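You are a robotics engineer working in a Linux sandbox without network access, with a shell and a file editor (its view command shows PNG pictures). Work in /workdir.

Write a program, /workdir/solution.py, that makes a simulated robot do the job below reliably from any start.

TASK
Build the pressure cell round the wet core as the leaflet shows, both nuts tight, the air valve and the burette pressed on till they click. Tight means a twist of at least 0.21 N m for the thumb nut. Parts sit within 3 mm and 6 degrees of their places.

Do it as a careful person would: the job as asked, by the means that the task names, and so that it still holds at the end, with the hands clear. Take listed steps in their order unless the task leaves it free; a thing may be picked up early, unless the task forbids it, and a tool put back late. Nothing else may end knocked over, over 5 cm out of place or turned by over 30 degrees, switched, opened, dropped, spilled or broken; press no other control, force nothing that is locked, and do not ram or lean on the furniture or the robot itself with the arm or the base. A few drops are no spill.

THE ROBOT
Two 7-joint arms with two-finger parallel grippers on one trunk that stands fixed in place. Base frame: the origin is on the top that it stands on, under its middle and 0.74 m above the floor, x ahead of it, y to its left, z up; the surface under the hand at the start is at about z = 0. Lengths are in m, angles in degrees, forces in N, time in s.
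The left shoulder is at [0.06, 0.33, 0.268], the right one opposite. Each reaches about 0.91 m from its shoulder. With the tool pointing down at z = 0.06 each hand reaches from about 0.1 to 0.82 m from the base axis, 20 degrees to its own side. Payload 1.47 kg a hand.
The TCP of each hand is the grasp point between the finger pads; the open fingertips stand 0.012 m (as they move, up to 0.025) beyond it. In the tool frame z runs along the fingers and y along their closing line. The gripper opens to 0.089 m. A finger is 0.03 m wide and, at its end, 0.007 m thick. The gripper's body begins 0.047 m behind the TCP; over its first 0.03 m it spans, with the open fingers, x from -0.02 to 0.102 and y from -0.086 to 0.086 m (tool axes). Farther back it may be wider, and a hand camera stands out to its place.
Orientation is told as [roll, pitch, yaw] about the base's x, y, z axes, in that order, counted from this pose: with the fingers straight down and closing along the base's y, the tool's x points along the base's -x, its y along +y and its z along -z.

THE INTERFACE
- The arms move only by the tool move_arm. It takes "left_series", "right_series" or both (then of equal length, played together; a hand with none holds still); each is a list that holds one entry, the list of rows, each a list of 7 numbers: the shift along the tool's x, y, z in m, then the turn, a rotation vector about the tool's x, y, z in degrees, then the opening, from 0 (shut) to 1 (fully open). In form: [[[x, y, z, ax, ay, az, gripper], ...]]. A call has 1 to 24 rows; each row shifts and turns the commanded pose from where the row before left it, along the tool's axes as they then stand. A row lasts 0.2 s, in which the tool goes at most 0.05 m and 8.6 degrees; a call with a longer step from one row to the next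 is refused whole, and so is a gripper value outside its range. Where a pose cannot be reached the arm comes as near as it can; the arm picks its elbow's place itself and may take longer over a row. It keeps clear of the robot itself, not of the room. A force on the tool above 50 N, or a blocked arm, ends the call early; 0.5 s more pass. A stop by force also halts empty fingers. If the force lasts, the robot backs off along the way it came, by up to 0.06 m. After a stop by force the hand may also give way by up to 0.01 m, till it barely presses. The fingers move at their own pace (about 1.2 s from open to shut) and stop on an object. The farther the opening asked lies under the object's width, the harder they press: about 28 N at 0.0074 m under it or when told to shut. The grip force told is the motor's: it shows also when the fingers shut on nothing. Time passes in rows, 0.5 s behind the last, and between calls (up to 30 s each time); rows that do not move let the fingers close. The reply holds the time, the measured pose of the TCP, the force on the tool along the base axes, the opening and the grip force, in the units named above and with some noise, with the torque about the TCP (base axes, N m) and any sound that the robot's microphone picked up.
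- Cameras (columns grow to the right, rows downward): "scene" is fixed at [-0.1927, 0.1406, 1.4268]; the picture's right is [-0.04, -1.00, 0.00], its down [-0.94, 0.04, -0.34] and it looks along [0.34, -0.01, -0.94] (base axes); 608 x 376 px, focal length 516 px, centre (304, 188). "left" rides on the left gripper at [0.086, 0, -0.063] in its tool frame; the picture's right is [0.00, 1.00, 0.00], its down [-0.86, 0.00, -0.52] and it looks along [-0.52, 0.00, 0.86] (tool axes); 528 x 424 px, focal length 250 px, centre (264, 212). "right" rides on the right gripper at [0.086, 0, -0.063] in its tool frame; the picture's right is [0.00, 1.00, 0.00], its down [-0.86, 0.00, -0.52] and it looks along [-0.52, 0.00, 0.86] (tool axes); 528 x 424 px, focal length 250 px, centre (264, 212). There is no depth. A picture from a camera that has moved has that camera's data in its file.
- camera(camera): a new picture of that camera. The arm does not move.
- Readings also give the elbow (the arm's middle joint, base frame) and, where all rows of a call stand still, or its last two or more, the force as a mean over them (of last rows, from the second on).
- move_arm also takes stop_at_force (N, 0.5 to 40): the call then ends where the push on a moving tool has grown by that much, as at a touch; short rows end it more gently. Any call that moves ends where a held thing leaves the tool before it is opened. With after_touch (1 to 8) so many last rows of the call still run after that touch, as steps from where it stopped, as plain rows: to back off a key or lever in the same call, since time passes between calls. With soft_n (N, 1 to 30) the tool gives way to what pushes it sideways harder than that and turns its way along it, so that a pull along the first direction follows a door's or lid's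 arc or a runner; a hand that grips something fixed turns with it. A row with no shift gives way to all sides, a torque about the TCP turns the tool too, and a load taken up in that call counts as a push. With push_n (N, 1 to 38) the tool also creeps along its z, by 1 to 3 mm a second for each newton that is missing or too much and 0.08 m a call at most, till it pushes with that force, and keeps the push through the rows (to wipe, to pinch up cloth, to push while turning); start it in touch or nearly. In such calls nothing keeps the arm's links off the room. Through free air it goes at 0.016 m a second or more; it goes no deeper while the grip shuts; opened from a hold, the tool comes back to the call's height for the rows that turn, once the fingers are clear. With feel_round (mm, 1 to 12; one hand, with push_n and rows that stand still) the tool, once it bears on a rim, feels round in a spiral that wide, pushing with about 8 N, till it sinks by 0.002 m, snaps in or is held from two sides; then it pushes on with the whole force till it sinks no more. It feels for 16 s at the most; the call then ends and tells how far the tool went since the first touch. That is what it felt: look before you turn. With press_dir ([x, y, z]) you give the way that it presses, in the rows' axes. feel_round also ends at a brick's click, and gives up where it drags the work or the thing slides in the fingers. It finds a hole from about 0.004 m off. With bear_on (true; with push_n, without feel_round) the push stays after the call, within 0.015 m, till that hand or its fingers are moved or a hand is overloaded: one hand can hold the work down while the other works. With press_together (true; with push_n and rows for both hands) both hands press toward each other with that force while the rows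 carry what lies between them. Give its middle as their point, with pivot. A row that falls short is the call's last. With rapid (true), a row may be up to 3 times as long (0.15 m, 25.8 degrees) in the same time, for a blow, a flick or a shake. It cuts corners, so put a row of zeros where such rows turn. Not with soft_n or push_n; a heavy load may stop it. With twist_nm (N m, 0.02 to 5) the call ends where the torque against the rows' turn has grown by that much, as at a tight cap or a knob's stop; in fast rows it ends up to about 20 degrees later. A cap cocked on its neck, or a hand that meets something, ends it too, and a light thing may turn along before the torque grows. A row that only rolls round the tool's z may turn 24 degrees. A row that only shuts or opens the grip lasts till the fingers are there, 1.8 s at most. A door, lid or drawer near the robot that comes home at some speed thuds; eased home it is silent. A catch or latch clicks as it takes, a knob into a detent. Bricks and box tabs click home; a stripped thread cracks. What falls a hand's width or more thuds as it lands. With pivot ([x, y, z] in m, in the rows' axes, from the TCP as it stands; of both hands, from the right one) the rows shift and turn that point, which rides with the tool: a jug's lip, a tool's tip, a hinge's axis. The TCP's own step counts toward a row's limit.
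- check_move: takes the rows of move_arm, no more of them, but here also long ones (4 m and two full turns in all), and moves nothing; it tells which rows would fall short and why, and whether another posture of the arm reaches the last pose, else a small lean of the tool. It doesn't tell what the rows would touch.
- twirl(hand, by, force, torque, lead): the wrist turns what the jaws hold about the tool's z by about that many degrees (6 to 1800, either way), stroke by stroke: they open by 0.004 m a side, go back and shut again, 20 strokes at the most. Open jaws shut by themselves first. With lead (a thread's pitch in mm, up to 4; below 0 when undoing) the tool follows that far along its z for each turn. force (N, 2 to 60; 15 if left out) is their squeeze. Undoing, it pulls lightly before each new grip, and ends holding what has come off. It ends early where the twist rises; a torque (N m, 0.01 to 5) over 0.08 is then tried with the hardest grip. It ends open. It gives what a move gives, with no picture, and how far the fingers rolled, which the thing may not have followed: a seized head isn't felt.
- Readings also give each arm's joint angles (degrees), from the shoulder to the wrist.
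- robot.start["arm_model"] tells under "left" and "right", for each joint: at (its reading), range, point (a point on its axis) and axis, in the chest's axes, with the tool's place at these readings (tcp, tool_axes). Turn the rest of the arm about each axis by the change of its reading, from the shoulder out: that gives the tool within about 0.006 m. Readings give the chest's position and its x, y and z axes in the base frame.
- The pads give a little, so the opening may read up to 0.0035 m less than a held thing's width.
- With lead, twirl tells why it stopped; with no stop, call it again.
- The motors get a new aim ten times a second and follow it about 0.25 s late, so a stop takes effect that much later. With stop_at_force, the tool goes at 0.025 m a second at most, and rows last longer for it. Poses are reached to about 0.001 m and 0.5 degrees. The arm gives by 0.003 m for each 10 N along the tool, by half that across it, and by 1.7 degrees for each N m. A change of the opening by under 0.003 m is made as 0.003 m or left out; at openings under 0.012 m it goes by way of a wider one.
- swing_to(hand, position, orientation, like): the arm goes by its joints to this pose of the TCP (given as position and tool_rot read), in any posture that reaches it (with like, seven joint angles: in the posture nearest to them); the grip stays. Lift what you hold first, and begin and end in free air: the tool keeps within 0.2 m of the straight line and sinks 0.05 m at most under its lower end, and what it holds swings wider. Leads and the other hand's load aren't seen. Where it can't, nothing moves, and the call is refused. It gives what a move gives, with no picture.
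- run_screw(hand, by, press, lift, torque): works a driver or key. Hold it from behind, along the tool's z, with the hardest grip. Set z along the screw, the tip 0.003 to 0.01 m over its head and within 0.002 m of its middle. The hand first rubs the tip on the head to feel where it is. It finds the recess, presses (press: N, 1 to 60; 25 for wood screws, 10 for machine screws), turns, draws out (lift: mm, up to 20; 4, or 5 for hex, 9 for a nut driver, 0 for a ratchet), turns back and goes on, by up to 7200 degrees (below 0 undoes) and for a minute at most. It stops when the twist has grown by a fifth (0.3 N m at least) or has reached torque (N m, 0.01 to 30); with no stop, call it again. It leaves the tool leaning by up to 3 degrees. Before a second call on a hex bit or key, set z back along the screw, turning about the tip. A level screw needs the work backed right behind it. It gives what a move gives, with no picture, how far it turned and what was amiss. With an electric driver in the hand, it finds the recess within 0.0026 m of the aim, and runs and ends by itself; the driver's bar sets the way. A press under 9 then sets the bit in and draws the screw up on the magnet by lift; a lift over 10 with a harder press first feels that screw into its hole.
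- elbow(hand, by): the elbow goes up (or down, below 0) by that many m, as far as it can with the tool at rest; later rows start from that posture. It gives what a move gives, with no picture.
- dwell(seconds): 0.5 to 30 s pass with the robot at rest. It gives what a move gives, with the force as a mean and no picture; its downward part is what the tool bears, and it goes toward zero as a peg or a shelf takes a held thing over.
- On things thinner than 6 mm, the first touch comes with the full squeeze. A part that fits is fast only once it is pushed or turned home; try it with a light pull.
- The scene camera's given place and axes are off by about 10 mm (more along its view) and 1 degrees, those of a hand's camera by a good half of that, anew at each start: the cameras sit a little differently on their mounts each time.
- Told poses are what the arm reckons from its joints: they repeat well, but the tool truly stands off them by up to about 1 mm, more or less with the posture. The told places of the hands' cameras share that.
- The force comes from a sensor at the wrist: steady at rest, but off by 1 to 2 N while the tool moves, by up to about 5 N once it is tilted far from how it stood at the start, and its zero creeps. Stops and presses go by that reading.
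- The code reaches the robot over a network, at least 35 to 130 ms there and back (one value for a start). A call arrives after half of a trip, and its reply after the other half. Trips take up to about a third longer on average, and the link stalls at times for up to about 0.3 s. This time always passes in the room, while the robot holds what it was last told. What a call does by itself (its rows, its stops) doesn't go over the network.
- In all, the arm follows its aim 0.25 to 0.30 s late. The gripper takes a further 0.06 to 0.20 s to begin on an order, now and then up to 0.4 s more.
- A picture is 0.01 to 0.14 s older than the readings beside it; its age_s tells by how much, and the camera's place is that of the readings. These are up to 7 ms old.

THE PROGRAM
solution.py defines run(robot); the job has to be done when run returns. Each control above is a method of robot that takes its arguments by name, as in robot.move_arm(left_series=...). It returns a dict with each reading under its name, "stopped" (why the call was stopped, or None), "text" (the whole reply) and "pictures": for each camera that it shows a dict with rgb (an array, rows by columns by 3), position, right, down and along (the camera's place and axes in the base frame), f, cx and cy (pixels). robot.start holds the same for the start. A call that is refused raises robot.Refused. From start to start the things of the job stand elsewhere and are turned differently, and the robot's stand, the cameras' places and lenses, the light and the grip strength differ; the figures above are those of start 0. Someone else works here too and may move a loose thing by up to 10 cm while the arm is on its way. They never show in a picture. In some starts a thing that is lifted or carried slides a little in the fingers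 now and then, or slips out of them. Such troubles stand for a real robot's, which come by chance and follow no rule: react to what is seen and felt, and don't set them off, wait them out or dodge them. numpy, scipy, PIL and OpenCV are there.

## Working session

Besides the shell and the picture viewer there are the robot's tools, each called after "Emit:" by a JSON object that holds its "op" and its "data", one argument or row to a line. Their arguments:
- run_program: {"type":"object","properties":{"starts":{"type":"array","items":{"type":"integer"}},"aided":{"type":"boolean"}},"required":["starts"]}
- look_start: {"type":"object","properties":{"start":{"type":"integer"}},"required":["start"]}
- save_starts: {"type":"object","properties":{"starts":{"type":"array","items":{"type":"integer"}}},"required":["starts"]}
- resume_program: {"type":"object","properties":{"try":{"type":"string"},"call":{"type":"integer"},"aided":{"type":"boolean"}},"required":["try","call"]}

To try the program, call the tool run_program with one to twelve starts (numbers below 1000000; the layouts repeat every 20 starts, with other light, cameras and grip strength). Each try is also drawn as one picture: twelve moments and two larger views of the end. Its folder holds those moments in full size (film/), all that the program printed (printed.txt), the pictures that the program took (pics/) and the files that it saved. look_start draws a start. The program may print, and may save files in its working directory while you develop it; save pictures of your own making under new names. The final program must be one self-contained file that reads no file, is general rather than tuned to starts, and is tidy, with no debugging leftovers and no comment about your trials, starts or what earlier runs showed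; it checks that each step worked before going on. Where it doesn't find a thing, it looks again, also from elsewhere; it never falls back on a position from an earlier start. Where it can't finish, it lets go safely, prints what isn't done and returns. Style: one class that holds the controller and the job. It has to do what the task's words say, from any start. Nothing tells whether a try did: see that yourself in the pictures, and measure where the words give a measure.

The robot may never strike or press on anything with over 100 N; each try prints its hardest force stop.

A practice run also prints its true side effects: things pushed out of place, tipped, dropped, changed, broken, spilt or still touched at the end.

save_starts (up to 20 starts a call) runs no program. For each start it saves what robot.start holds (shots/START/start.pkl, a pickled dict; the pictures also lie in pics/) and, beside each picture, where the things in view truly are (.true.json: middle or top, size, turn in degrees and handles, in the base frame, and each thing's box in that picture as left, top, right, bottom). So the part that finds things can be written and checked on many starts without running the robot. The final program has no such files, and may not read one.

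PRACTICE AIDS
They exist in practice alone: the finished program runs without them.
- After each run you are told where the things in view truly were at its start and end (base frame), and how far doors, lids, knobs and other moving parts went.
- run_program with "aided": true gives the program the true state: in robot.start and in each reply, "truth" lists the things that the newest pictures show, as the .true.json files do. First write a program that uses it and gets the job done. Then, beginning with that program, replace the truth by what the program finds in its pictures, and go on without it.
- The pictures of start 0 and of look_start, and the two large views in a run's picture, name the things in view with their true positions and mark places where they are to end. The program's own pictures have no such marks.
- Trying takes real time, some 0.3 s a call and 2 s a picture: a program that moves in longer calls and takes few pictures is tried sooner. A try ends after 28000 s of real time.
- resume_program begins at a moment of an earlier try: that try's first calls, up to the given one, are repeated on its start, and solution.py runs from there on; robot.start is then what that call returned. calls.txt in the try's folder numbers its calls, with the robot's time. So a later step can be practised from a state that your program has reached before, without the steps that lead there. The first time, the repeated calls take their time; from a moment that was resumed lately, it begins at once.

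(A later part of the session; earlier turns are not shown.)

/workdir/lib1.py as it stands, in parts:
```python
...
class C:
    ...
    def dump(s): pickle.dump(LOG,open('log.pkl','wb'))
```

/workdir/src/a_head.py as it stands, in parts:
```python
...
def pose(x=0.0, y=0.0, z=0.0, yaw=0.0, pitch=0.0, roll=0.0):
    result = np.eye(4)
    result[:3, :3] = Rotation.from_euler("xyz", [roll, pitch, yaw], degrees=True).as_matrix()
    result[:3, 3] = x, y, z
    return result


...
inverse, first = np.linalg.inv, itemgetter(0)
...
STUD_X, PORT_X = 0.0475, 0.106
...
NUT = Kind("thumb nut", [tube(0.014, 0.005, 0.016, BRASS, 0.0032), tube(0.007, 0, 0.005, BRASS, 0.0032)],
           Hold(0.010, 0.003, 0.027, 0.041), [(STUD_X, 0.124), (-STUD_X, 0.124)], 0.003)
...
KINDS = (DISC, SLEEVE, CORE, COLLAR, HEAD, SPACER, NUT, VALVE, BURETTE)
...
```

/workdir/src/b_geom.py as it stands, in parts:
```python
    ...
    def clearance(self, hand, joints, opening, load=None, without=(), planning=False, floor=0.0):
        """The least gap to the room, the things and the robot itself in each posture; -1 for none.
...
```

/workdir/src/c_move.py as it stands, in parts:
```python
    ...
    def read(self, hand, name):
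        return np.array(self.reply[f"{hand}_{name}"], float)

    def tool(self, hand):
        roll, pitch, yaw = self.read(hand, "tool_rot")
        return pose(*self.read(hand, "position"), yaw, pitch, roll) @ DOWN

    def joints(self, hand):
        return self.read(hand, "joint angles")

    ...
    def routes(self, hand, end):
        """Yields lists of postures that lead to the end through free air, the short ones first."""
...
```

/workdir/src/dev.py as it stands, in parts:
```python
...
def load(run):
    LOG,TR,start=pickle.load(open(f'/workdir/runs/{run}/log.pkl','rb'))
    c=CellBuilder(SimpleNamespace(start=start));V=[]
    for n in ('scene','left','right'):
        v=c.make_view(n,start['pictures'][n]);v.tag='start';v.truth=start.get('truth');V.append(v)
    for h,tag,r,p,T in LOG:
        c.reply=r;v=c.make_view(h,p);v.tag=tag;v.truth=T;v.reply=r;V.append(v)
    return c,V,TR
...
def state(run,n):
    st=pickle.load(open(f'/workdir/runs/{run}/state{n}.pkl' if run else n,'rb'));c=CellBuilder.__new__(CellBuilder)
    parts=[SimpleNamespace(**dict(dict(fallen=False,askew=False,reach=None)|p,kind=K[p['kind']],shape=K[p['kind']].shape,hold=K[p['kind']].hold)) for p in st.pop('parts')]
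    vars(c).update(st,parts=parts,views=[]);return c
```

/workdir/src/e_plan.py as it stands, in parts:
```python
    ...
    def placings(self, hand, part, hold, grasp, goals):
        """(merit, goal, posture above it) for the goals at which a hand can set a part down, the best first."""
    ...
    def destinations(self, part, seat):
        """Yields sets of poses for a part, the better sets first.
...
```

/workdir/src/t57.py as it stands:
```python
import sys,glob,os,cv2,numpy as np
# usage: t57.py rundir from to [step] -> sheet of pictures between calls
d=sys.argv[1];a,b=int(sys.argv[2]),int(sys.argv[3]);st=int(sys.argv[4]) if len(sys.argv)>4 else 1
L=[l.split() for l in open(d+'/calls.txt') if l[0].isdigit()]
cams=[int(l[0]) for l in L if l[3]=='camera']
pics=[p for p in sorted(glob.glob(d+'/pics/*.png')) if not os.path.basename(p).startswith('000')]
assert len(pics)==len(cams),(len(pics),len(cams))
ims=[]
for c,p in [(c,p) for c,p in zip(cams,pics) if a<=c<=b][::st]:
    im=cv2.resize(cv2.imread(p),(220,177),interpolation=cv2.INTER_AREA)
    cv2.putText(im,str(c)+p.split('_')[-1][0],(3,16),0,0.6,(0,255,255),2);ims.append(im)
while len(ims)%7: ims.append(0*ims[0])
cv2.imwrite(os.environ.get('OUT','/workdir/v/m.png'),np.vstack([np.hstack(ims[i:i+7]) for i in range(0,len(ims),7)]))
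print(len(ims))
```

View /workdir/v/a.png

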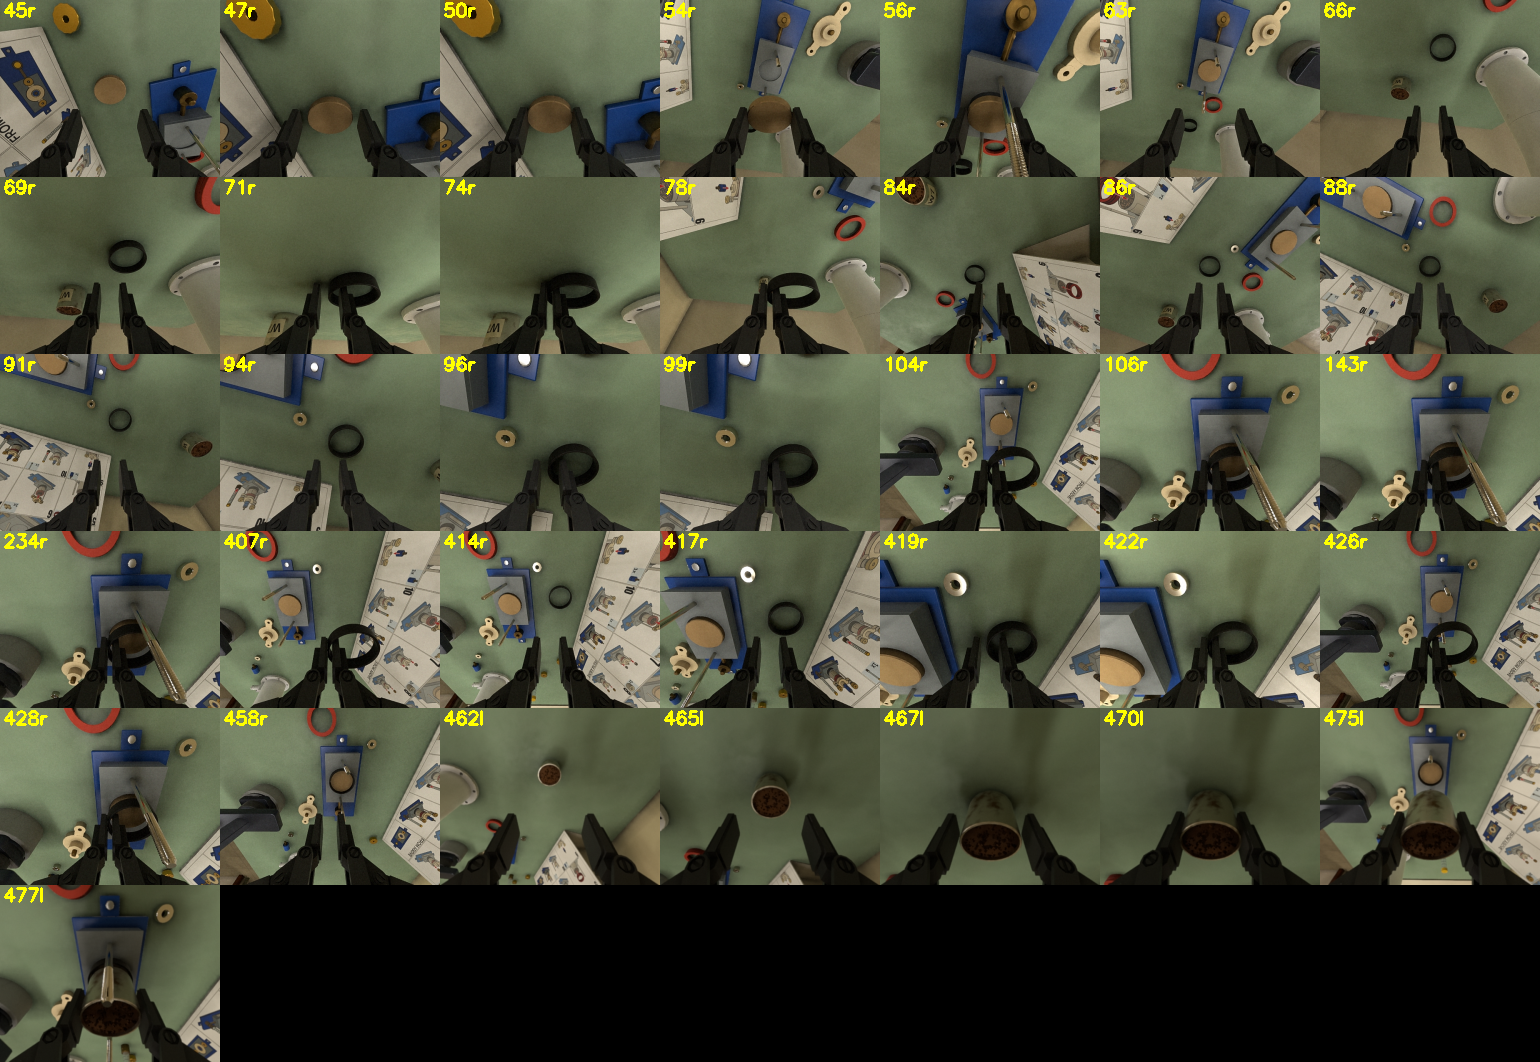

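View /workdir/v/b.png

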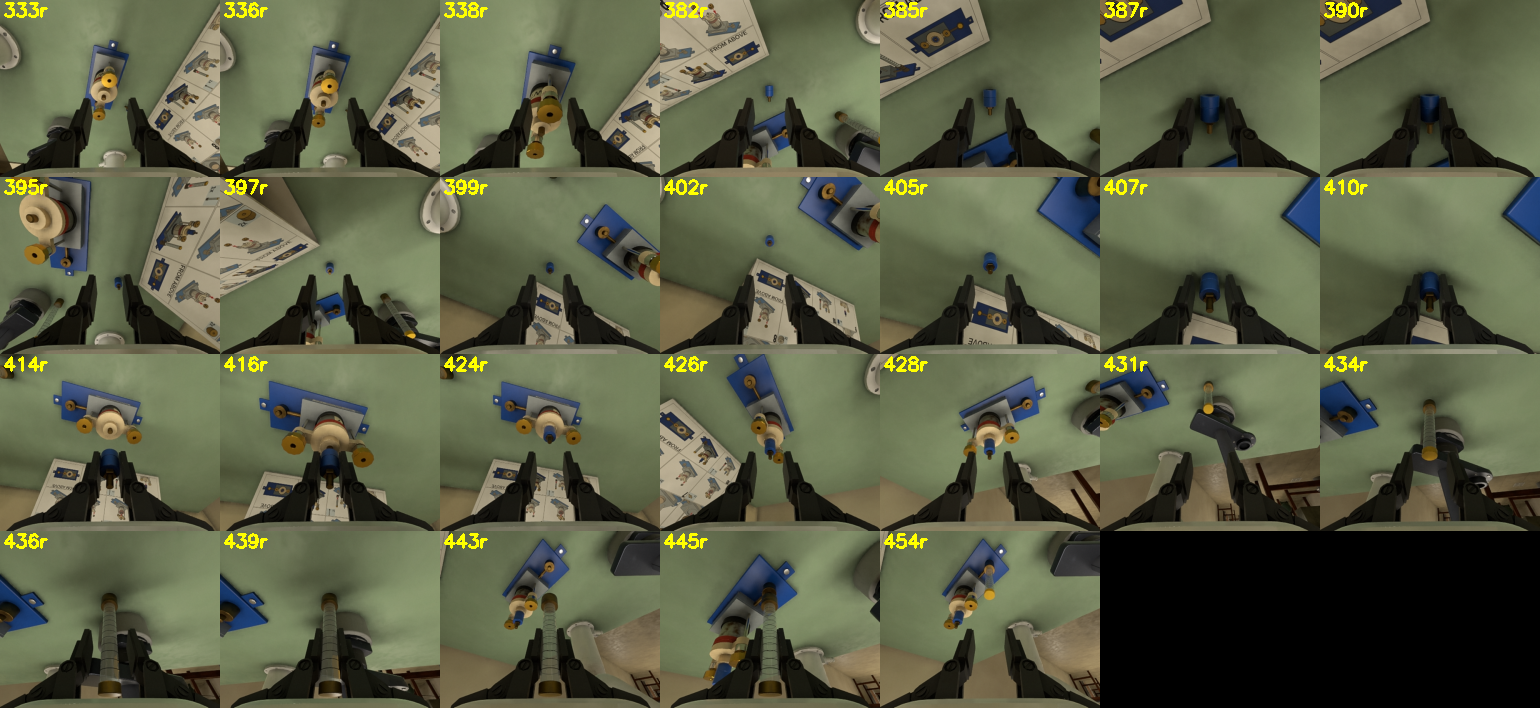

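```bash
cd /workdir; python - <<'E'
import glob,os,cv2,json,numpy as np
ims=[]
for d in sorted(glob.glob('runs/061_*')):
    p=sorted(glob.glob(d+'/pics/*.png'))[-1]
    im=cv2.resize(cv2.imread(p),(396,318),interpolation=cv2.INTER_AREA)
    cv2.putText(im,d[-3:],(3,20),0,0.7,(0,255,255),2);ims.append(im)
    print(d,repr(open(d+'/printed.txt').read()[:200]) if os.path.exists(d+'/printed.txt') else None)
cv2.imwrite('v/a.png',np.vstack([np.hstack(ims[i:i+4]) for i in range(0,12,4)]))
E
OUT=v/b.png python src/t57.py runs/061_start288 40 330
```

```text
runs/061_start288 ''
runs/061_start289 ''
runs/061_start290 ''
runs/061_start291 ''
runs/061_start292 ''
runs/061_start293 ''
runs/061_start294 ''
runs/061_start295 ''
runs/061_start297 ''
runs/061_start298 ''
runs/061_start299 ''
runs/061_start318 'Stopped: the thumb nut was not found. Not done: fit the thumb nut, tighten the thumb nuts, fit the air valve, fit the burette.\n'
77
```

View /workdir/v/a.png

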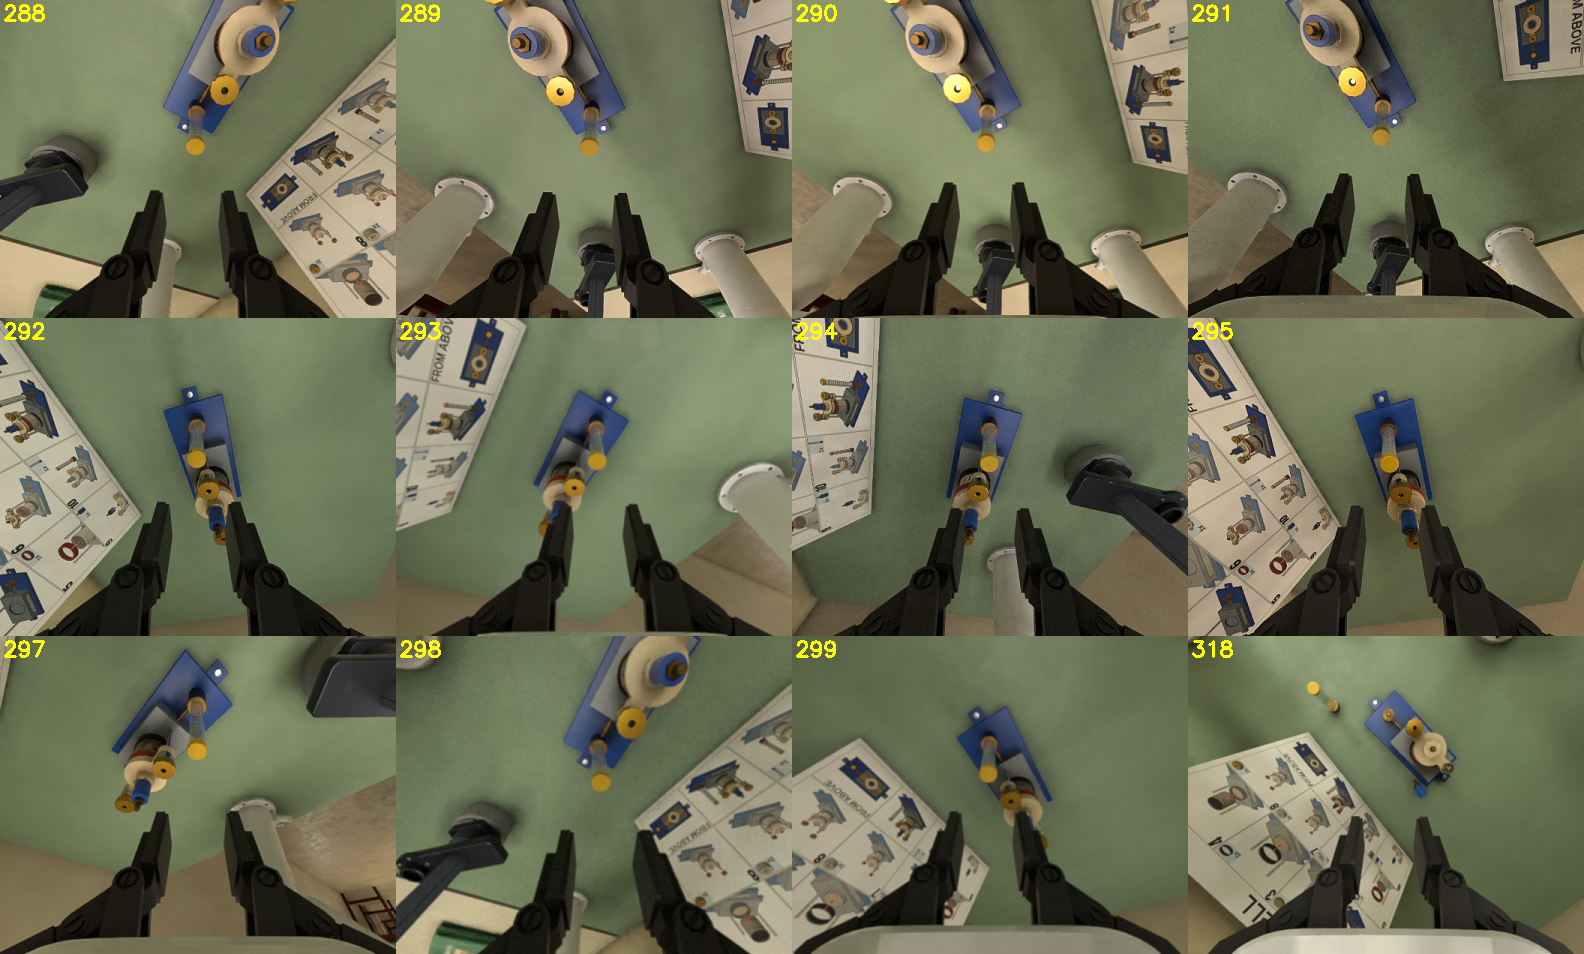

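View /workdir/v/b.png

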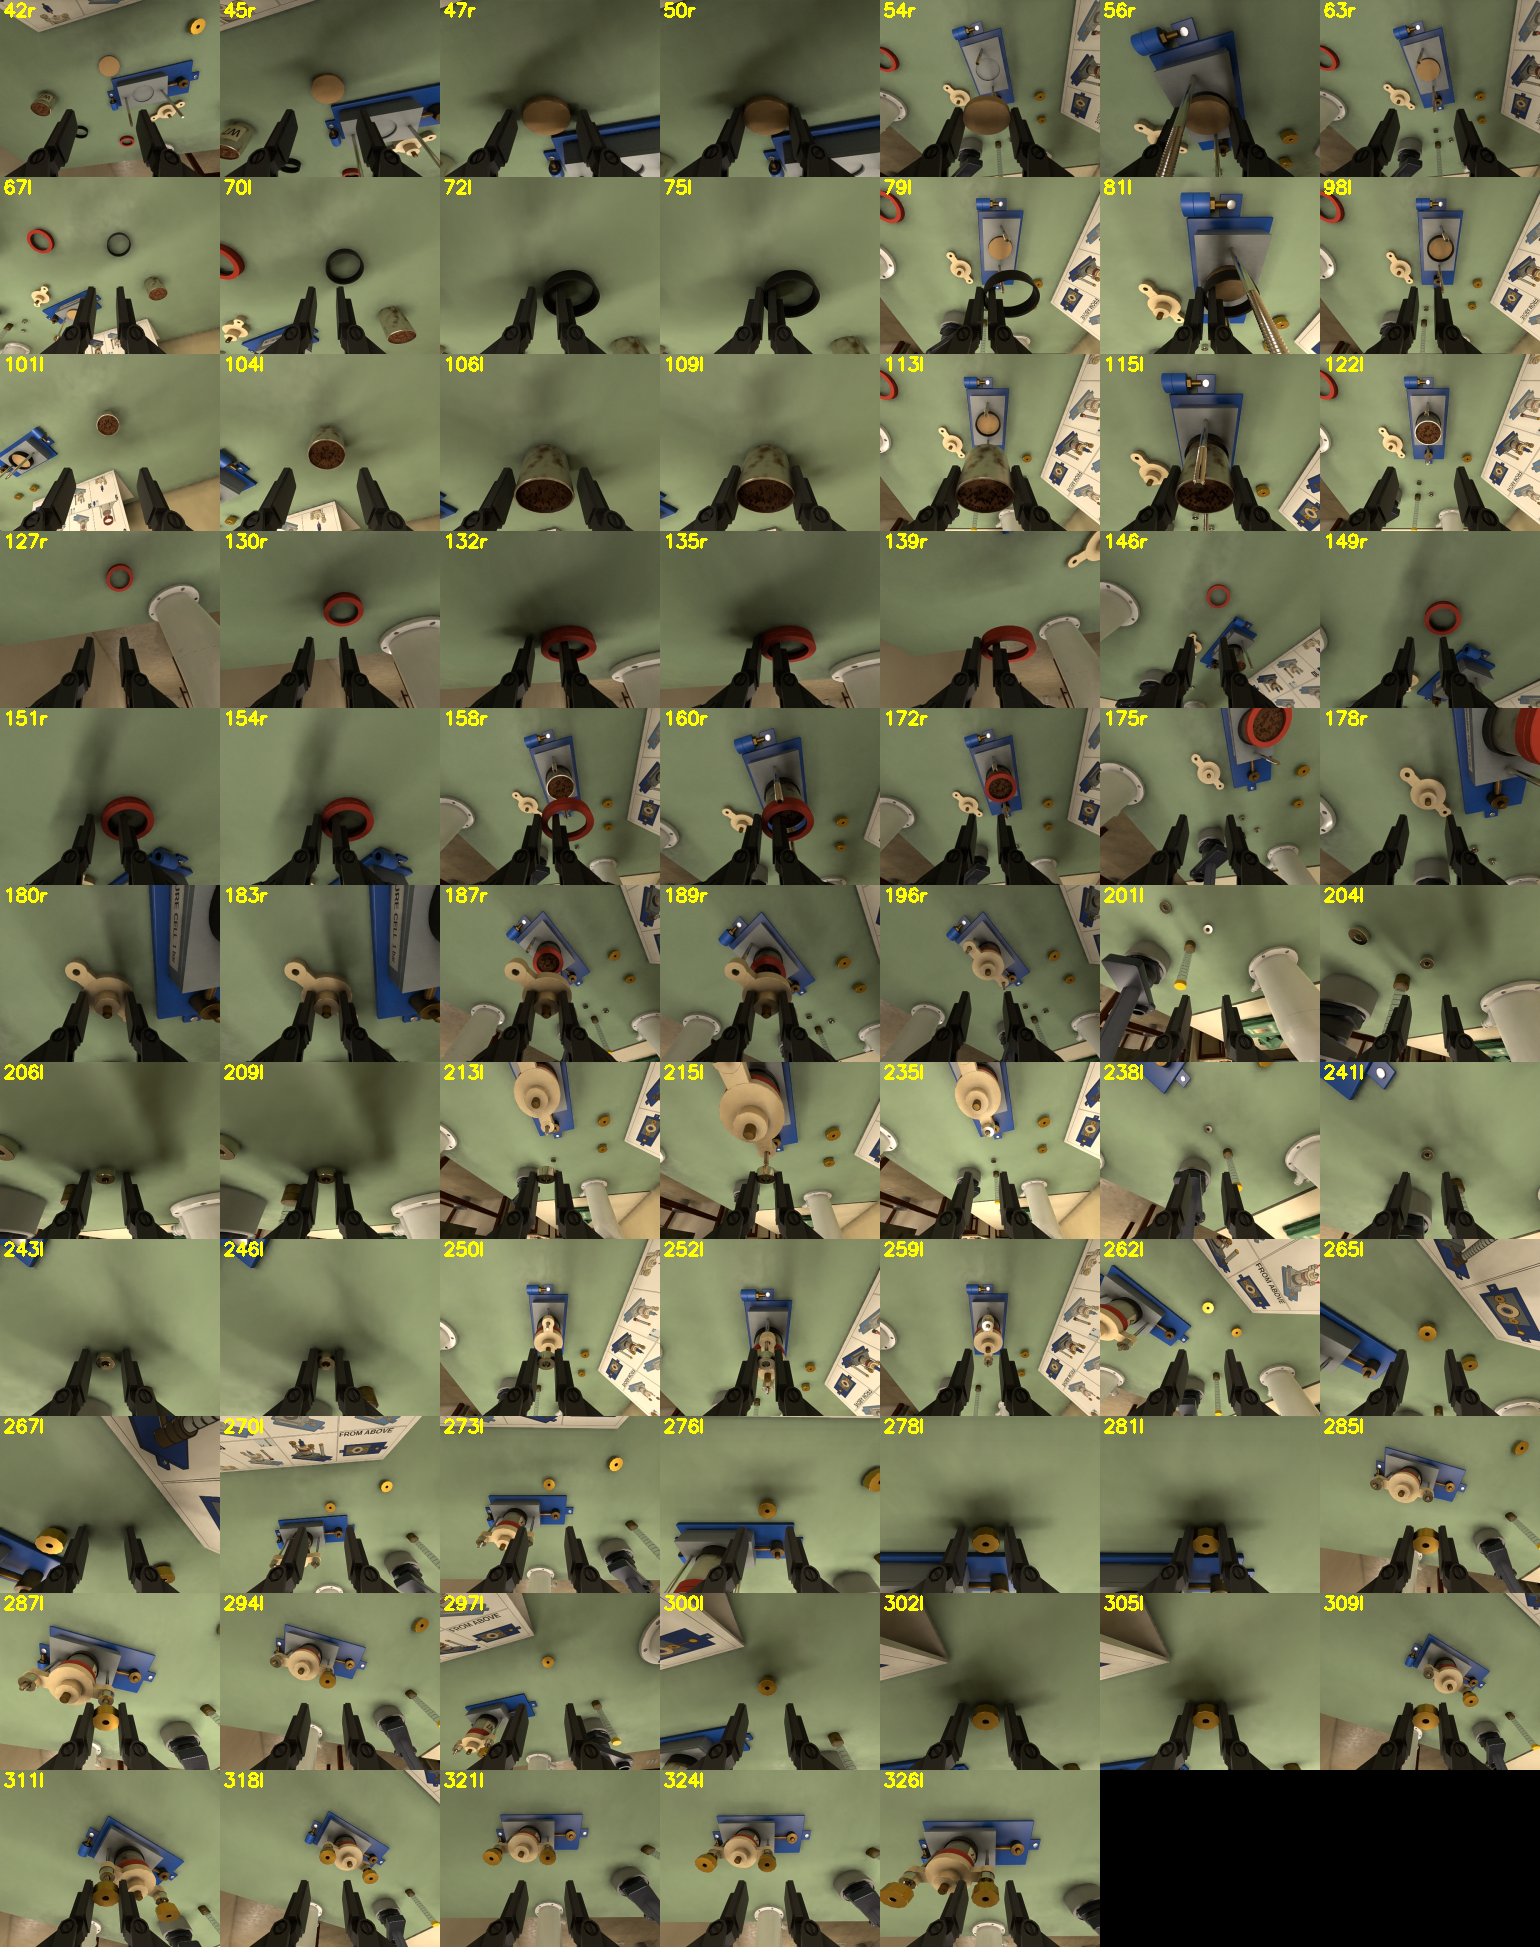

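```bash
cd /workdir; cat > solution.py <<'E'
import pickle
def run(robot):
    s=dict(robot.start)
    pickle.dump(s,open('moment.pkl','wb'))
    print(s['text'])
E
cat src/x_dev.py | head -80; cat src/t65.py; cat src/fake.py | head -60
```

```text
import pickle,time,traceback,os
np.set_printoptions(precision=4,suppress=True,linewidth=200)
T0=time.time();TR=open('trace.txt','w',buffering=1);DEPTH=[0];PICS=[];CTX=[]
def say(*a): print('  '*DEPTH[0],*a,file=TR)
def short(x):
    if isinstance(x,SimpleNamespace): return x.kind.name if hasattr(x,'kind') else 'view%s'%getattr(x,'n','')
    if isinstance(x,Kind): return x.name
    if isinstance(x,Style): return 'S(%s%d,%d,%g)'%('' if x.hold.final else 'w%g,low%g,'%(x.hold.width,x.hold.low),x.yaw,x.tilt,x.aside)
    if isinstance(x,set): return str(len(x))
    if isinstance(x,np.ndarray): return 'P%s/%d'%(x[:3,3].round(4),round(np.degrees(np.arccos(np.clip(abs(x[2,2]),0,1))))) if x.shape==(4,4) else str(x.round(0).astype(int)) if x.shape==(7,) else 'arr'
    if isinstance(x,(tuple,list)): return '('+','.join(short(y) for y in x[:5])+')' if not isinstance(x,Solid) else 's'
    if isinstance(x,(float,np.floating)): return '%.4g'%x
    return str(x)[:60]
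class Spy:
    def __init__(s,r): s.r=r;s.start=r.start;s.Refused=r.Refused;s.n=0;s.clock=r.start['clock'];s.truth=None
    def __getattr__(s,n):
        f=getattr(s.r,n)
        def g(**k):
            try: r=f(**k)
            except s.r.Refused as e:
                say('REFUSED',n,{a:np.round(b,2).tolist() if isinstance(b,list) else b for a,b in k.items() if 'series' not in a},e);raise
            s.n+=1;s.clock=r.get('clock',s.clock);s.truth=r.get('truth',s.truth)
            h=k.get('hand') or ('left' if 'left_series' in k else 'right')
            o={a:b for a,b in k.items() if 'series' not in a and a not in('hand','press_dir')}
            if n=='check_move' and 'every row' not in r['text']: say('CHECK',r['text'][:200])
            if n=='twirl' or (n=='move_arm' and (o or r['stopped'] or r.get('heard'))) or (n=='swing_to' and (r['stopped'] or r.get('heard'))):
                say('#%d'%s.n,n,o if n!='swing_to' else '',r[h+'_position'],r[h+'_tool_rot'],'w',r[h+'_gripper_width'],'F',r[h+'_wrist_force'],'M',r[h+'_moment'],{a:str(b)[:200 if 'feel' in a or n=='twirl' or 'push_n' in k else 45] for a,b in r.items() if not a.startswith(('left','right','chest','clock','truth','pictures','text','stopped in')) and b})
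            return r
        return g
def save(s,f): pickle.dump({x:y for x,y in vars(s).items() if x not in('robot','parts','views','overview')}|{'parts':[dict(vars(p),kind=p.kind.name,shape=None,hold=None) for p in s.parts]},open(f,'wb'))
def traced(name):
    f=getattr(CellBuilder,name)
    def g(s,*a,**k):
        quiet=name in('measure','proud','holds','settle','grip','plan','lose','look_at_load','look_at','travel','park')
        if not quiet: say('>',name,short(list(a)),'t=%.0f #%d w=%.0f'%(s.robot.clock,s.robot.n,time.time()-T0));DEPTH[0]+=1;CTX.append(name)
        g0=s.arms[a[0]].load.grasp if name=='look_at_load' else None
        if name in('install','tighten'):
            save(s,'state%d.pkl'%s.robot.n)
        try: r=f(s,*a,**k)
        finally:
            if not quiet: DEPTH[0]-=1;CTX.pop()
        if g0 is not None:
            g1=s.arms[a[0]].load.grasp;say('load',short(r),'shift',((g1-g0)[:3,3]*1000).round(2),'turn',Rotation.from_matrix(g1[:3,:3]@g0[:3,:3].T).as_rotvec(degrees=True).round(1))
        elif name=='measure': say('measure',short(list(a[:2])),short(a[0].pose),short(r))
        elif name in('travel','park','look_at'):
            if not r: say('FAILED',name,short(list(a)))
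        elif quiet: say(name,short(list(a)),'=',short(r))
        elif r is not None: say('<',name,short(r))
        return r
    setattr(CellBuilder,name,g)
for _n in 'rejudge learn_room install tighten twirl find_parts plan pick approach deliver insert measure look_at_load settle press_home release inspect lose travel park look_at stand_back feel_round'.split():
    if hasattr(CellBuilder,_n): traced(_n)
_look,_search,_proud,_fit,_match=CellBuilder.look,CellBuilder.search,CellBuilder.proud,CellBuilder.fit,CellBuilder.match
def look(s,h):
    v=_look(s,h);v.n=len(PICS);a=s.arms[h]
    PICS.append(dict(n=v.n,name=h,jpg=cv2.imencode('.png',v.rgb)[1],frame=v.frame,f=v.f,centre=v.centre,balls=v.balls,width=s.width(h),mount=a.mount,ctx='/'.join(CTX),call=s.robot.n,base=s.base,leaflet=s.leaflet,
        parts=[(p.kind.name,p.pose,p.grasp,p.seated) for p in s.parts],truth=s.robot.truth))
    return v
def search(s,shape,*a,**k):
    r=_search(s,shape,*a,**k);say('search',[k.name for k in KINDS if k.shape is shape],len(s.views),short(r),'askew'*bool(k));return r
def proud(s,*a):
    r=_proud(s,*a);say('proud %.1f side'%(r*1000),((s.tool(a[0])@s.arms[a[0]].load.grasp-a[1])[:2,3]*1000).round(2));return r
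def fit(s,frame,shape,*a,**k):
    r=_fit(s,frame,shape,*a,**k)
    if shape is BASE and s.base is not None: say('base fit',((r[0]-frame)[:3,3]*1000).round(2),'%.2f'%heading((r[0]@inverse(frame))[:,0]),'share %.2f'%r[1])
    return r
def match(s,*a,**k):
    r=_match(s,*a,**k)
    if k: say('match %.2f'%r[0])
    return r
CellBuilder.look,CellBuilder.search,CellBuilder.proud,CellBuilder.fit,CellBuilder.match=look,search,proud,fit,match
RESUME=None
def restore(robot,path):
    st=pickle.load(open(path,'rb'));c=CellBuilder.__new__(CellBuilder);K={k.name:k for k in KINDS}
    parts=[SimpleNamespace(**dict(dict(fallen=False,askew=False,reach=None)|p,kind=K[p['kind']],shape=K[p['kind']].shape,hold=K[p['kind']].hold)) for p in st.pop('parts')]
    c.bumps=0;vars(c).update(st,robot=robot,parts=parts,views=[]);robot.n=int(path.split('state')[-1][:-4]);return c
def run(robot):
    robot=Spy(robot);t=time.process_time()
    try:
from t41 import *
for seed,kind,at in ((5,NUT,(.078,-.01)),(15,NUT,(.411,-.041)),(17,NUT,(.092,.004)),(42,NUT,(.095,-.24))):
    n,c=make(seed)
    p=min([p for p in c.parts if p.kind is kind],key=lambda p:length(p.pose[:2,3]-at))
    for k in KINDS[:KINDS.index(kind)]:
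        for q,(x,z) in zip([q for q in c.parts if q.kind is k],k.seats): q.pose=c.base@pose(x,0,z);q.seated=True
    seat=c.base@pose(kind.seats[0][0],0,kind.seats[0][1])
    def pick(h,q,st,po): q.hold=st.hold;q.g=c.grasp(c.grasp_pose(q,st),q);return True
    def deliver(h,q,s):
        for j,goals in enumerate(c.destinations(q,s)):
            pl=c.placings(h,q,q.hold,q.g,goals)
            if pl: q.pose=pl[0][1];print('moved',q.kind.name,j,q.pose[:3,3]);return
    c.pick,c.deliver=pick,deliver;c.make_room(p);r=c.plan(p,seat,set());print(seed,r and (r[0],r[1][1:]),flush=True)
import pickle,time,numpy as np,sys
class Fake:
    class Refused(Exception): pass
    def __init__(s,start,pics,G):
        s.start=start;s.st=dict(start);s.pics=pics;s.G=G;s.c=G['CellBuilder'](s)
    def set(s,h,q):
        T=s.c.chain(h,q[None])[0][0];s.st=dict(s.st)
        s.st[h+'_position']=T[:3,3];s.st[h+'_tool_rot']=s.G['Rotation'].from_matrix((T@s.G['DOWN'])[:3,:3]).as_euler('xyz',degrees=True);s.st[h+'_joint angles']=q;s.st['stopped']=None;s.c.reply=s.st
    def swing_to(s,hand,position,orientation,like):
        s.set(hand,np.array(like));s.st['clock']+=2.5;return s.st
    def move_arm(s,**k):
        for h in ('left','right'):
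            if h+'_series' in k:
                T=s.c.tool(h)
                for r in k[h+'_series'][0]: T=T@s.G['nudge'](np.r_[r[:3],np.radians(r[3:6])])
                q=s.c.postures(h,[T],s.c.joints(h)[None])[0]
                if np.isnan(q).any(): print('FAKE short');q=s.c.joints(h)
                s.set(h,q);s.st[h+'_gripper_width']=r[6]*0.0889
        return s.st
    def check_move(s,**k): return {'text':'every row is in reach'}
    def camera(s,camera): return {'pictures':{camera:s.pics.pop(0) if s.pics else s.start['pictures'][camera]},'truth':s.start['truth']}
if __name__=='__main__':
    G={};exec(open('/workdir/solution.py').read(),G)
    LOG,TR,start=pickle.load(open(sys.argv[1]+'/log.pkl','rb'));start['truth']=TR
    G['run'](Fake(start,[l[3] for l in LOG],G))
```

Emit:
{"op": "resume_program", "data": {
  "try": "061_start318",
  "call": 344
}}

```text
start 318: the program ran to its end; ended at 525 s after 0 calls; force stops 0; side effects: none; picture: runs/062_start318/film.png
truly, at the start (base frame, m): porous disc middle [0.388, 0.414, 0.006], turned -11.0 degrees; seal sleeve middle [0.604, 0.294, 0.008], turned 143.0 degrees; wet core middle [0.28, 0.385, 0.025], turned -45.0 degrees; seal collar middle [0.516, 0.244, 0.007], turned -106.0 degrees; cell head middle [0.22, 0.27, 0.018], turned 61.0 degrees; spacer middle [0.075, -0.017, 0.005], turned -75.0 degrees; spacer middle [0.193, 0.01, 0.005], turned 119.0 degrees; air valve middle [0.431, 0.179, 0.011], turned -148.0 degrees; burette middle [0.247, -0.016, 0.064], turned 169.0 degrees; thumb nut middle [0.269, -0.213, 0.008], turned -180.0 degrees; thumb nut middle [0.156, 0.074, 0.008], turned -95.0 degrees; leaflet middle [0.527, -0.03, 0.133], turned -143.0 degrees
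truly, at the end (base frame, m): porous disc middle [0.343, 0.181, 0.035], turned -72.0 degrees; seal sleeve middle [0.344, 0.181, 0.042], turned 8.0 degrees; wet core middle [0.344, 0.181, 0.066], turned -75.0 degrees; seal collar middle [0.344, 0.18, 0.089], turned -105.0 degrees; cell head middle [0.343, 0.181, 0.114], turned 45.0 degrees; spacer middle [0.376, 0.213, 0.113], turned -159.0 degrees; air valve middle [0.431, 0.179, 0.011], turned -148.0 degrees; burette middle [0.247, -0.016, 0.064], turned 169.0 degrees; thumb nut middle [0.005, -0.061, 0.013], turned 68.0 degrees; thumb nut middle [0.31, 0.147, 0.132], turned -78.0 degrees
clock: 524.7
left_position: [0.1739, 0.33, 0.5027]
left_tool_rot: [0.0, -0.2, 33.5]
left_wrist_force: [0.3, 0.1, -0.1]
left_moment: [-0.02, -0.01, 0.0]
left_gripper_width: 0.036
left_finger_force: 0.1
left_joint angles: [-0.2, -52.1, 0.1, 107.1, -0.1, 124.8, -146.6]
left_elbow: [-0.1391, 0.3288, 0.4889]
right_position: [-0.1202, -0.102, 0.1973]
right_tool_rot: [0.2, 44.9, -157.7]
right_wrist_force: [-1.1, 1.5, 0.4]
right_moment: [-0.18, -0.07, -0.2]
right_gripper_width: 0.0
right_finger_force: 14.7
right_joint angles: [145.2, -10.6, 8.6, 138.6, -30.6, 85.5, 142.9]
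right_elbow: [0.058, -0.3381, 0.566]
chest position: [0.0002, 0.0001, 0.2679]
chest axes: [[1.0, 0.0, 0.0], [0.0, 1.0, 0.0], [0.0, 0.0, 1.0]]
heard: thud
stopped (right hand): the held thing left the tool; the commanded pose is now the measured one
```

```bash
cd /workdir; cp src/old/solution_061.py solution.py
```

```text
(no output)
```

```bash
cd /workdir/src; cat t41.py; sed -n '/def postures/,/# -.* motion/p' b_geom.py
```

```text
from dev import *
ROOMS=[54,56,57,58,48,45,55,52,49,43,54,56,57,58,41,46,51,59,53,44]
ONLY=os.environ.get('ONLY','')
def make(seed):
    rng=np.random.default_rng(seed);n=ROOMS[seed%20];c=state(None,f'/workdir/src/room{n}.pkl')
    inside=CELL*cv2.distanceTransform(np.pad(c.table,1).astype(np.uint8),cv2.DIST_L2,3)[1:-1,1:-1]
    for p in c.parts: p.shape=p.kind.shape
    for i in rng.permutation(len(c.parts)):
        p=c.parts[i];B=c.balls(p.shape)
        for _ in range(200):
            r,a=0.12*rng.random()**0.5,rng.random()*2*np.pi;m=carry(p.pose,np.array([[0,0,height(p.shape)/2]]))[0]*[1,1,0]
            F=pose(r*np.cos(a),r*np.sin(a))@about(m,pose(yaw=rng.random()*360))@p.pose;pts=carry(F,B[:,:3])
            g=[(c.distance(pts,bs)-B[:,3]).min() for bs in ([(q.pose,q.shape) for q in c.parts if q is not p],[(c.base,BASE)],c.fixtures()[:1],c.fixtures()[1:3],c.fixtures()[3:])]
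            ij=np.round((F[:2,3]-[-0.2,-0.6])/CELL).astype(int)
            lf=(inverse(c.leaflet@inverse(SHEET_LEAN))@F)[:3,3]
            if abs(lf[0])<0.24 and lf[1]>-0.02: continue
            if (np.array(g)>[0.005,0.001,0.012,0.010,0.015]).all() and inside[ij[1],ij[0]]>0.06 and min(length(F[:2,3]-a.shoulder[:2]) for a in c.arms.values())<0.74: p.pose=F;break
    return n,c
def test(seed):
    n,c=make(seed);out=[];t=time.time()
    for k in KINDS:
        for p,(x,z) in zip([p for p in c.parts if p.kind is k],k.seats):
            seat=c.base@pose(x,0,z)
            for _ in range(4*(ONLY in ('',k.name))):
                r=c.plan(p,seat,set())
                if r is None: out.append('NONE %s %s'%(k.name,p.pose[:2,3].round(3)));break
                h,st,q=r;T=c.grasp_pose(p,st)
                for j,goals in enumerate(c.destinations(p,seat)):
                    pl=c.placings(h,p,st.hold,c.grasp(T,p),goals)
                    if pl and (j or st.hold.final): break
                if j: out.append('%s>%d'%(k.name.split()[-1][:3],j))
                p.pose=pl[0][1]
                if j==0: break
            else: out+=['LOOP '+k.name]*(ONLY in ('',k.name))
            p.pose=seat;p.seated=True
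    print(seed,n,'%.0fs'%(time.time()-t),' | '.join(out),flush=True)
if __name__=='__main__':
    for s in range(int(sys.argv[1]),int(sys.argv[2])): test(s)
    def postures(self, hand, goals, seeds=None):
        """Joint angles with the elbow up for each tool pose; NaN where there are none."""
        arm, goals = self.arms[hand], np.array(goals)
        low, high = np.transpose(arm.model["range"])
        result = np.full((len(goals), 7), np.nan)
        for forearm in (0, 70, -70) if seeds is None else (None,):
            todo = np.isnan(result[:, 0]) & ((not forearm) | (goals[:, 2, 2] > -0.99))
            goal = goals[todo]
            if not len(goal):
                continue
            if seeds is None:
                wrist = goal[:, :3, 3] - 0.25 * goal[:, :3, 2] - arm.shoulder
                joints = np.tile([0.0, 0, 0, 110, forearm, 70, 0], (len(goal), 1))
                joints[:, 0] = -arm.side * heading(wrist.T)
                twist = np.swapaxes(self.forward(hand, joints)[0], 1, 2)[:, :3, :3] @ goal[:, :3, :3]
                joints[:, 6] = heading(twist[:, :2, 1].T) - 90
                joints[:, 6] *= -arm.side
            else:
                joints = np.nan_to_num(seeds)
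            for _ in range(30):
                tool, axes, points = self.forward(hand, joints)
                turn = Rotation.from_matrix(goal[:, :3, :3] @ np.swapaxes(tool[:, :3, :3], 1, 2)).as_rotvec()
                error = np.hstack([goal[:, :3, 3] - tool[:, :3, 3], 0.3 * turn])
                if length(error).max() < 2e-4:
                    break
                slope = np.concatenate([np.cross(axes, tool[:, None, :3, 3] - points), 0.3 * axes], -1)
                slope[:, 2] = 0
                step = slope @ np.linalg.solve(np.swapaxes(slope, 1, 2) @ slope + 1e-4 * np.eye(6), error[..., None])
                joints += np.degrees(step[..., 0] / np.maximum(abs(step).max(1) / 0.5, 1))
            if seeds is None:
                joints = wrap(joints)
            good = (length(error) < 1e-3) & (joints > low + 4).all(1) & (joints < high - 4).all(1)
            good &= (joints[:, 3] > 28) & (abs(joints[:, 4]) < 115)
            result[np.flatnonzero(todo)[good]] = joints[good]
        return result

    def arm_balls(self, hand, joints, opening, load=None):
        """Ball middles for each posture, and radii, from the arm's foot out to the fingers and their load."""
        tool, axes, points = self.forward(hand, joints)
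        side, along = self.arms[hand].side, tool[:, :3, 2]
        shoulder, elbow, wrist, flange = (points[:, i] for i in (1, 3, 5, 6))
        upper = (points[:, 2] - shoulder) / 0.293
        fore = axes[:, 4] * np.sign((axes[:, 4] * (wrist - elbow)).sum(1))[:, None]
        bulge1, bulge3, bulge5 = -0.07 * side * axes[:, 1], 0.075 * side * axes[:, 3], 0.055 * side * axes[:, 5]
        links = [(shoulder * [1, 1, 0], shoulder, 6, 0.052),
                 (shoulder + bulge1, shoulder + bulge1 + 0.12 * upper, 3, 0.05),
                 (shoulder + 0.14 * upper, shoulder + 0.24 * upper, 3, 0.05),
                 (elbow, elbow + bulge3, 2, 0.046),
                 (wrist - 0.25 * fore + bulge3, wrist - 0.25 * fore, 2, 0.046),
                 (wrist - 0.2 * fore, wrist - 0.15 * fore, 2, 0.044),
                 (wrist - 0.1 * fore + bulge5, wrist + bulge5, 3, 0.04),
                 (wrist, flange - 0.11 * along, 2, 0.046),
                 (flange - 0.06 * along, flange + 0.06 * along, 4, 0.042)]
        gripper = self.balls(self.hand_shape(hand, opening))
        middles = [np.linspace(a, b, count, axis=1) for a, b, count, _ in links] + [carry(tool, gripper[:, :3])]
        radii = [np.full(count, radius) for _, _, count, radius in links] + [gripper[:, 3]]
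        if load:
            filling = self.balls(load[1])
            middles.append(carry(tool @ load[0], filling[:, :3]))
            radii.append(filling[:, 3])
        return np.concatenate(middles, 1), np.concatenate(radii)

    @staticmethod
    def ball_gap(middles, radii, other_middles, other_radii):
        squares = ((middles ** 2).sum(-1)[..., None] + (other_middles ** 2).sum(-1)[..., None, :]
                   - 2 * middles @ np.swapaxes(other_middles, -1, -2))
        return (np.sqrt(np.maximum(squares, 0)) - radii[:, None] - other_radii).min((-1, -2))

    def clearance(self, hand, joints, opening, load=None, without=(), planning=False, floor=0.0):
        """The least gap to the room, the things and the robot itself in each posture; -1 for none.

        Down at the work, where no floor is given, the fingers' gaps count threefold.
        In planning, the other arm is taken to be parked.
        """
        result = np.full(len(joints), -1.0)
        valid = ~np.isnan(joints).any(1)
        if not valid.any():
            return result
        middles, radii = self.arm_balls(hand, joints[valid], opening, load)
        moving, slim = middles[:, 6:], radii[6:] < 0.009
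        gaps = self.distance(moving, self.bodies(without))
        for normal, offset in self.walls:
            gaps = np.minimum(gaps, offset - moving[..., :2] @ normal)
        gaps[:, 6:] = np.minimum(gaps, moving[..., 2] - floor + 0.05 * slim)[:, 6:]
        gaps -= radii[6:]
        gaps[:, slim] *= 1 if floor else 3
        own = self.ball_gap(middles[:, 18:], radii[18:], middles[:, :12], radii[:12])
        other = self.other(hand)
        posture = REST if planning and not self.arms[other].parked else self.joints(other)
        other_middles, other_radii = self.arm_balls(other, posture[None], self.arms[other].opening)
        foreign = self.ball_gap(middles, radii, other_middles[0], other_radii)
        result[valid] = np.minimum(gaps.min(1), np.minimum(own, foreign - 0.03))
        return result
```

```bash
cd /workdir/src; cat dev.py; cat > t66.py <<'E'
from dev import *
c=state(None,'/workdir/src/room58.pkl')
m=pickle.load(open('/workdir/runs/062_start318/moment.pkl','rb'));c.reply=m
print(c.base[:3,3],c.floor,c.walls)
for p in c.parts: p.shape=p.kind.shape
for k in KINDS[:KINDS.index(NUT)+1]:
    for q,(x,z) in zip([q for q in c.parts if q.kind is k],k.seats): q.pose=c.base@pose(x,0,z);q.seated=True
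nut=[q for q in c.parts if q.kind is NUT][0];nut.seated=False
T=c.tool('right');nut.pose=T@pose(z=0.01,pitch=45);nut.grasp=inverse(T)@nut.pose;c.arms['right'].load=nut
c.arms['left'].parked=True;c.arms['right'].parked=False;c.arms['left'].opening=0.036
c.reply['right_gripper_width']=0.027
print('start gap',c.clearance('right',c.joints('right')[None],0.027,(nut.grasp,nut.shape),floor=c.floor))
seat=c.base@pose(STUD_X,0,0.124)
for j,goals in enumerate(c.destinations(nut,seat)):
    t=time.time();w=c.placings('right',nut,NUT.hold,nut.grasp,goals)
    for _,g,q in w[:9:3]:
        r=next(c.routes('right',q),None);print(j,q.round(),r and [x.round().tolist() for x in r],'%.1f'%(time.time()-t),flush=True)
E
python t66.py
```

```text
import pickle,numpy as np,cv2,sys,time,os
np.set_printoptions(precision=4,suppress=True,linewidth=170)
FILES='a_head d_init b_geom c_move e_plan f_see g_find h_job'.split()
exec(''.join(open(f'/workdir/src/{f}.py').read() for f in FILES if os.path.exists(f'/workdir/src/{f}.py')))
def load(run):
    LOG,TR,start=pickle.load(open(f'/workdir/runs/{run}/log.pkl','rb'))
    c=CellBuilder(SimpleNamespace(start=start));V=[]
    for n in ('scene','left','right'):
        v=c.make_view(n,start['pictures'][n]);v.tag='start';v.truth=start.get('truth');V.append(v)
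    for h,tag,r,p,T in LOG:
        c.reply=r;v=c.make_view(h,p);v.tag=tag;v.truth=T;v.reply=r;V.append(v)
    return c,V,TR
def draw(c,v,bodies,sc=2,crop=None,col=(255,0,255)):
    im=cv2.resize(v.rgb,None,fx=sc,fy=sc,interpolation=cv2.INTER_CUBIC);eye=c.camera(v)[:3,3];U=[]
    for F,sh in bodies:
        le=(inverse(F)@c.camera(v))[:3,3];P,_=c.outline(sh,le,3*max(length(le),0.08)/v.f);P=carry(F,P)
        P=P[c.trace(eye,P-eye,list(bodies)+[f for f in v.fingers],-0.0003)[0]>=1];u=(c.project(v,P)[0]+0.5)*sc-0.5;U.append(u)
        for p in u[(abs(u)<5000).all(1)]: cv2.circle(im,(int(round(p[0])),int(round(p[1]))),1 if sc>2 else 0,col,-1)
    if crop:
        m=(U[0].min(0)+U[0].max(0))/2 if len(U[0]) else (264*sc,212*sc);im=cv2.getRectSubPix(im,crop,(float(round(m[0]))+0.5,float(round(m[1]))+0.5))
    return im
def sheet(ims,cols,out='/workdir/v/m.png'):
    ims=list(ims)
    while len(ims)%cols: ims.append(ims[0]*0)
    cv2.imwrite(out,np.vstack([np.hstack(ims[i:i+cols]) for i in range(0,len(ims),cols)])[:,:,::-1])
def truth_parts(TR):
    out=[]
    for t in TR:
        for k in KINDS:
            if k.name==t['name']:
                x,y,z=t['centre'];h=max(s.middle[2]+s.half[2] for s in k.shape)
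                P=pose(x,y,t['foot_top_z'][0],t['yaw']) if t['tilt']<45 else pose(x,y,z,t['yaw'],90)@pose(z=-h/2)
                out.append(SimpleNamespace(kind=k,shape=k.shape,pose=P))
    return out
def truth_leaflet(TR):
    L=[t for t in TR if t['name']=='leaflet'][0];return pose(*L['centre'][:2],0,L['yaw'])@pose(y=-0.095)@SHEET_LEAN
K={k.name:k for k in KINDS}
def loadp(run):
    import glob
    d=glob.glob(f'/workdir/runs/*{run}*')[-1] if not os.path.isdir(f'/workdir/runs/{run}') else f'/workdir/runs/{run}'
    P=pickle.load(open(d+'/pics.pkl','rb'));s=int(d.split('start')[-1])%20
    c=CellBuilder(SimpleNamespace(start=pickle.load(open(f'/workdir/shots/{s}/start.pkl','rb'))));V=[]
    c.greens=dict.fromkeys(c.greens,0)
    for p in P:
        v=SimpleNamespace(**p);v.rgb=cv2.imdecode(p['jpg'],1);v.fingers=[(v.frame,c.finger_shape(min(v.width,FULL_OPENING)))];V.append(v)
    return c,V
def setto(c,v,state=None,paints=True):
    st=state or v
    c.arms[v.name].mount=v.mount if st.name!=v.name else st.mount;c.base=st.base;c.leaflet=st.leaflet
    if paints and not hasattr(v,'paints'): v.paints=c.paints(v.name,v.rgb)
    for p,(n,P,g,se) in zip(c.parts,st.parts): p.pose,p.grasp,p.seated=P,g,se
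def overlay(c,V,i,sc=2,crop=None,after=True):
    v=V[i];setto(c,v,V[min(i+after,len(V)-1)],False);B=[]
    for p,(n,P,g,se) in zip(c.parts,v.parts):
        if p.grasp is not None: B.insert(0,(v.frame@p.grasp,p.shape))
        elif g is not None: B.insert(0,(v.frame@g,p.shape))
        elif p.pose is not None: B.append((p.pose,p.shape))
    if c.base is not None: B.append((c.base,BASE))
    im=draw(c,v,B,sc) if B else cv2.resize(v.rgb,None,fx=sc,fy=sc)
    if crop: im=np.ascontiguousarray(im[int(crop[1]*sc):int(crop[3]*sc),int(crop[0]*sc):int(crop[2]*sc)])
    cv2.putText(im,f'{i} {v.name[0]} {v.ctx.split("/")[-1]}',(3,14),0,0.5,(255,255,0),1);return im
def state(run,n):
    st=pickle.load(open(f'/workdir/runs/{run}/state{n}.pkl' if run else n,'rb'));c=CellBuilder.__new__(CellBuilder)
    parts=[SimpleNamespace(**dict(dict(fallen=False,askew=False,reach=None)|p,kind=K[p['kind']],shape=K[p['kind']].shape,hold=K[p['kind']].hold)) for p in st.pop('parts')]
    vars(c).update(st,parts=parts,views=[]);return c
[0.343  0.1809 0.    ] 0.15 [(array([0., 1.]), np.float64(0.7960000038146973)), (array([ 0.53 , -0.848]), np.float64(0.593174883931975)), (array([ 0.7089, -0.7053]), np.float64(0.548057669224735)), (array([0.9998, 0.02  ]), np.float64(1.0002799717959527)), (array([0.7303, 0.6832]), np.float64(1.0140878467736008))]
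start gap [0.0527]
```

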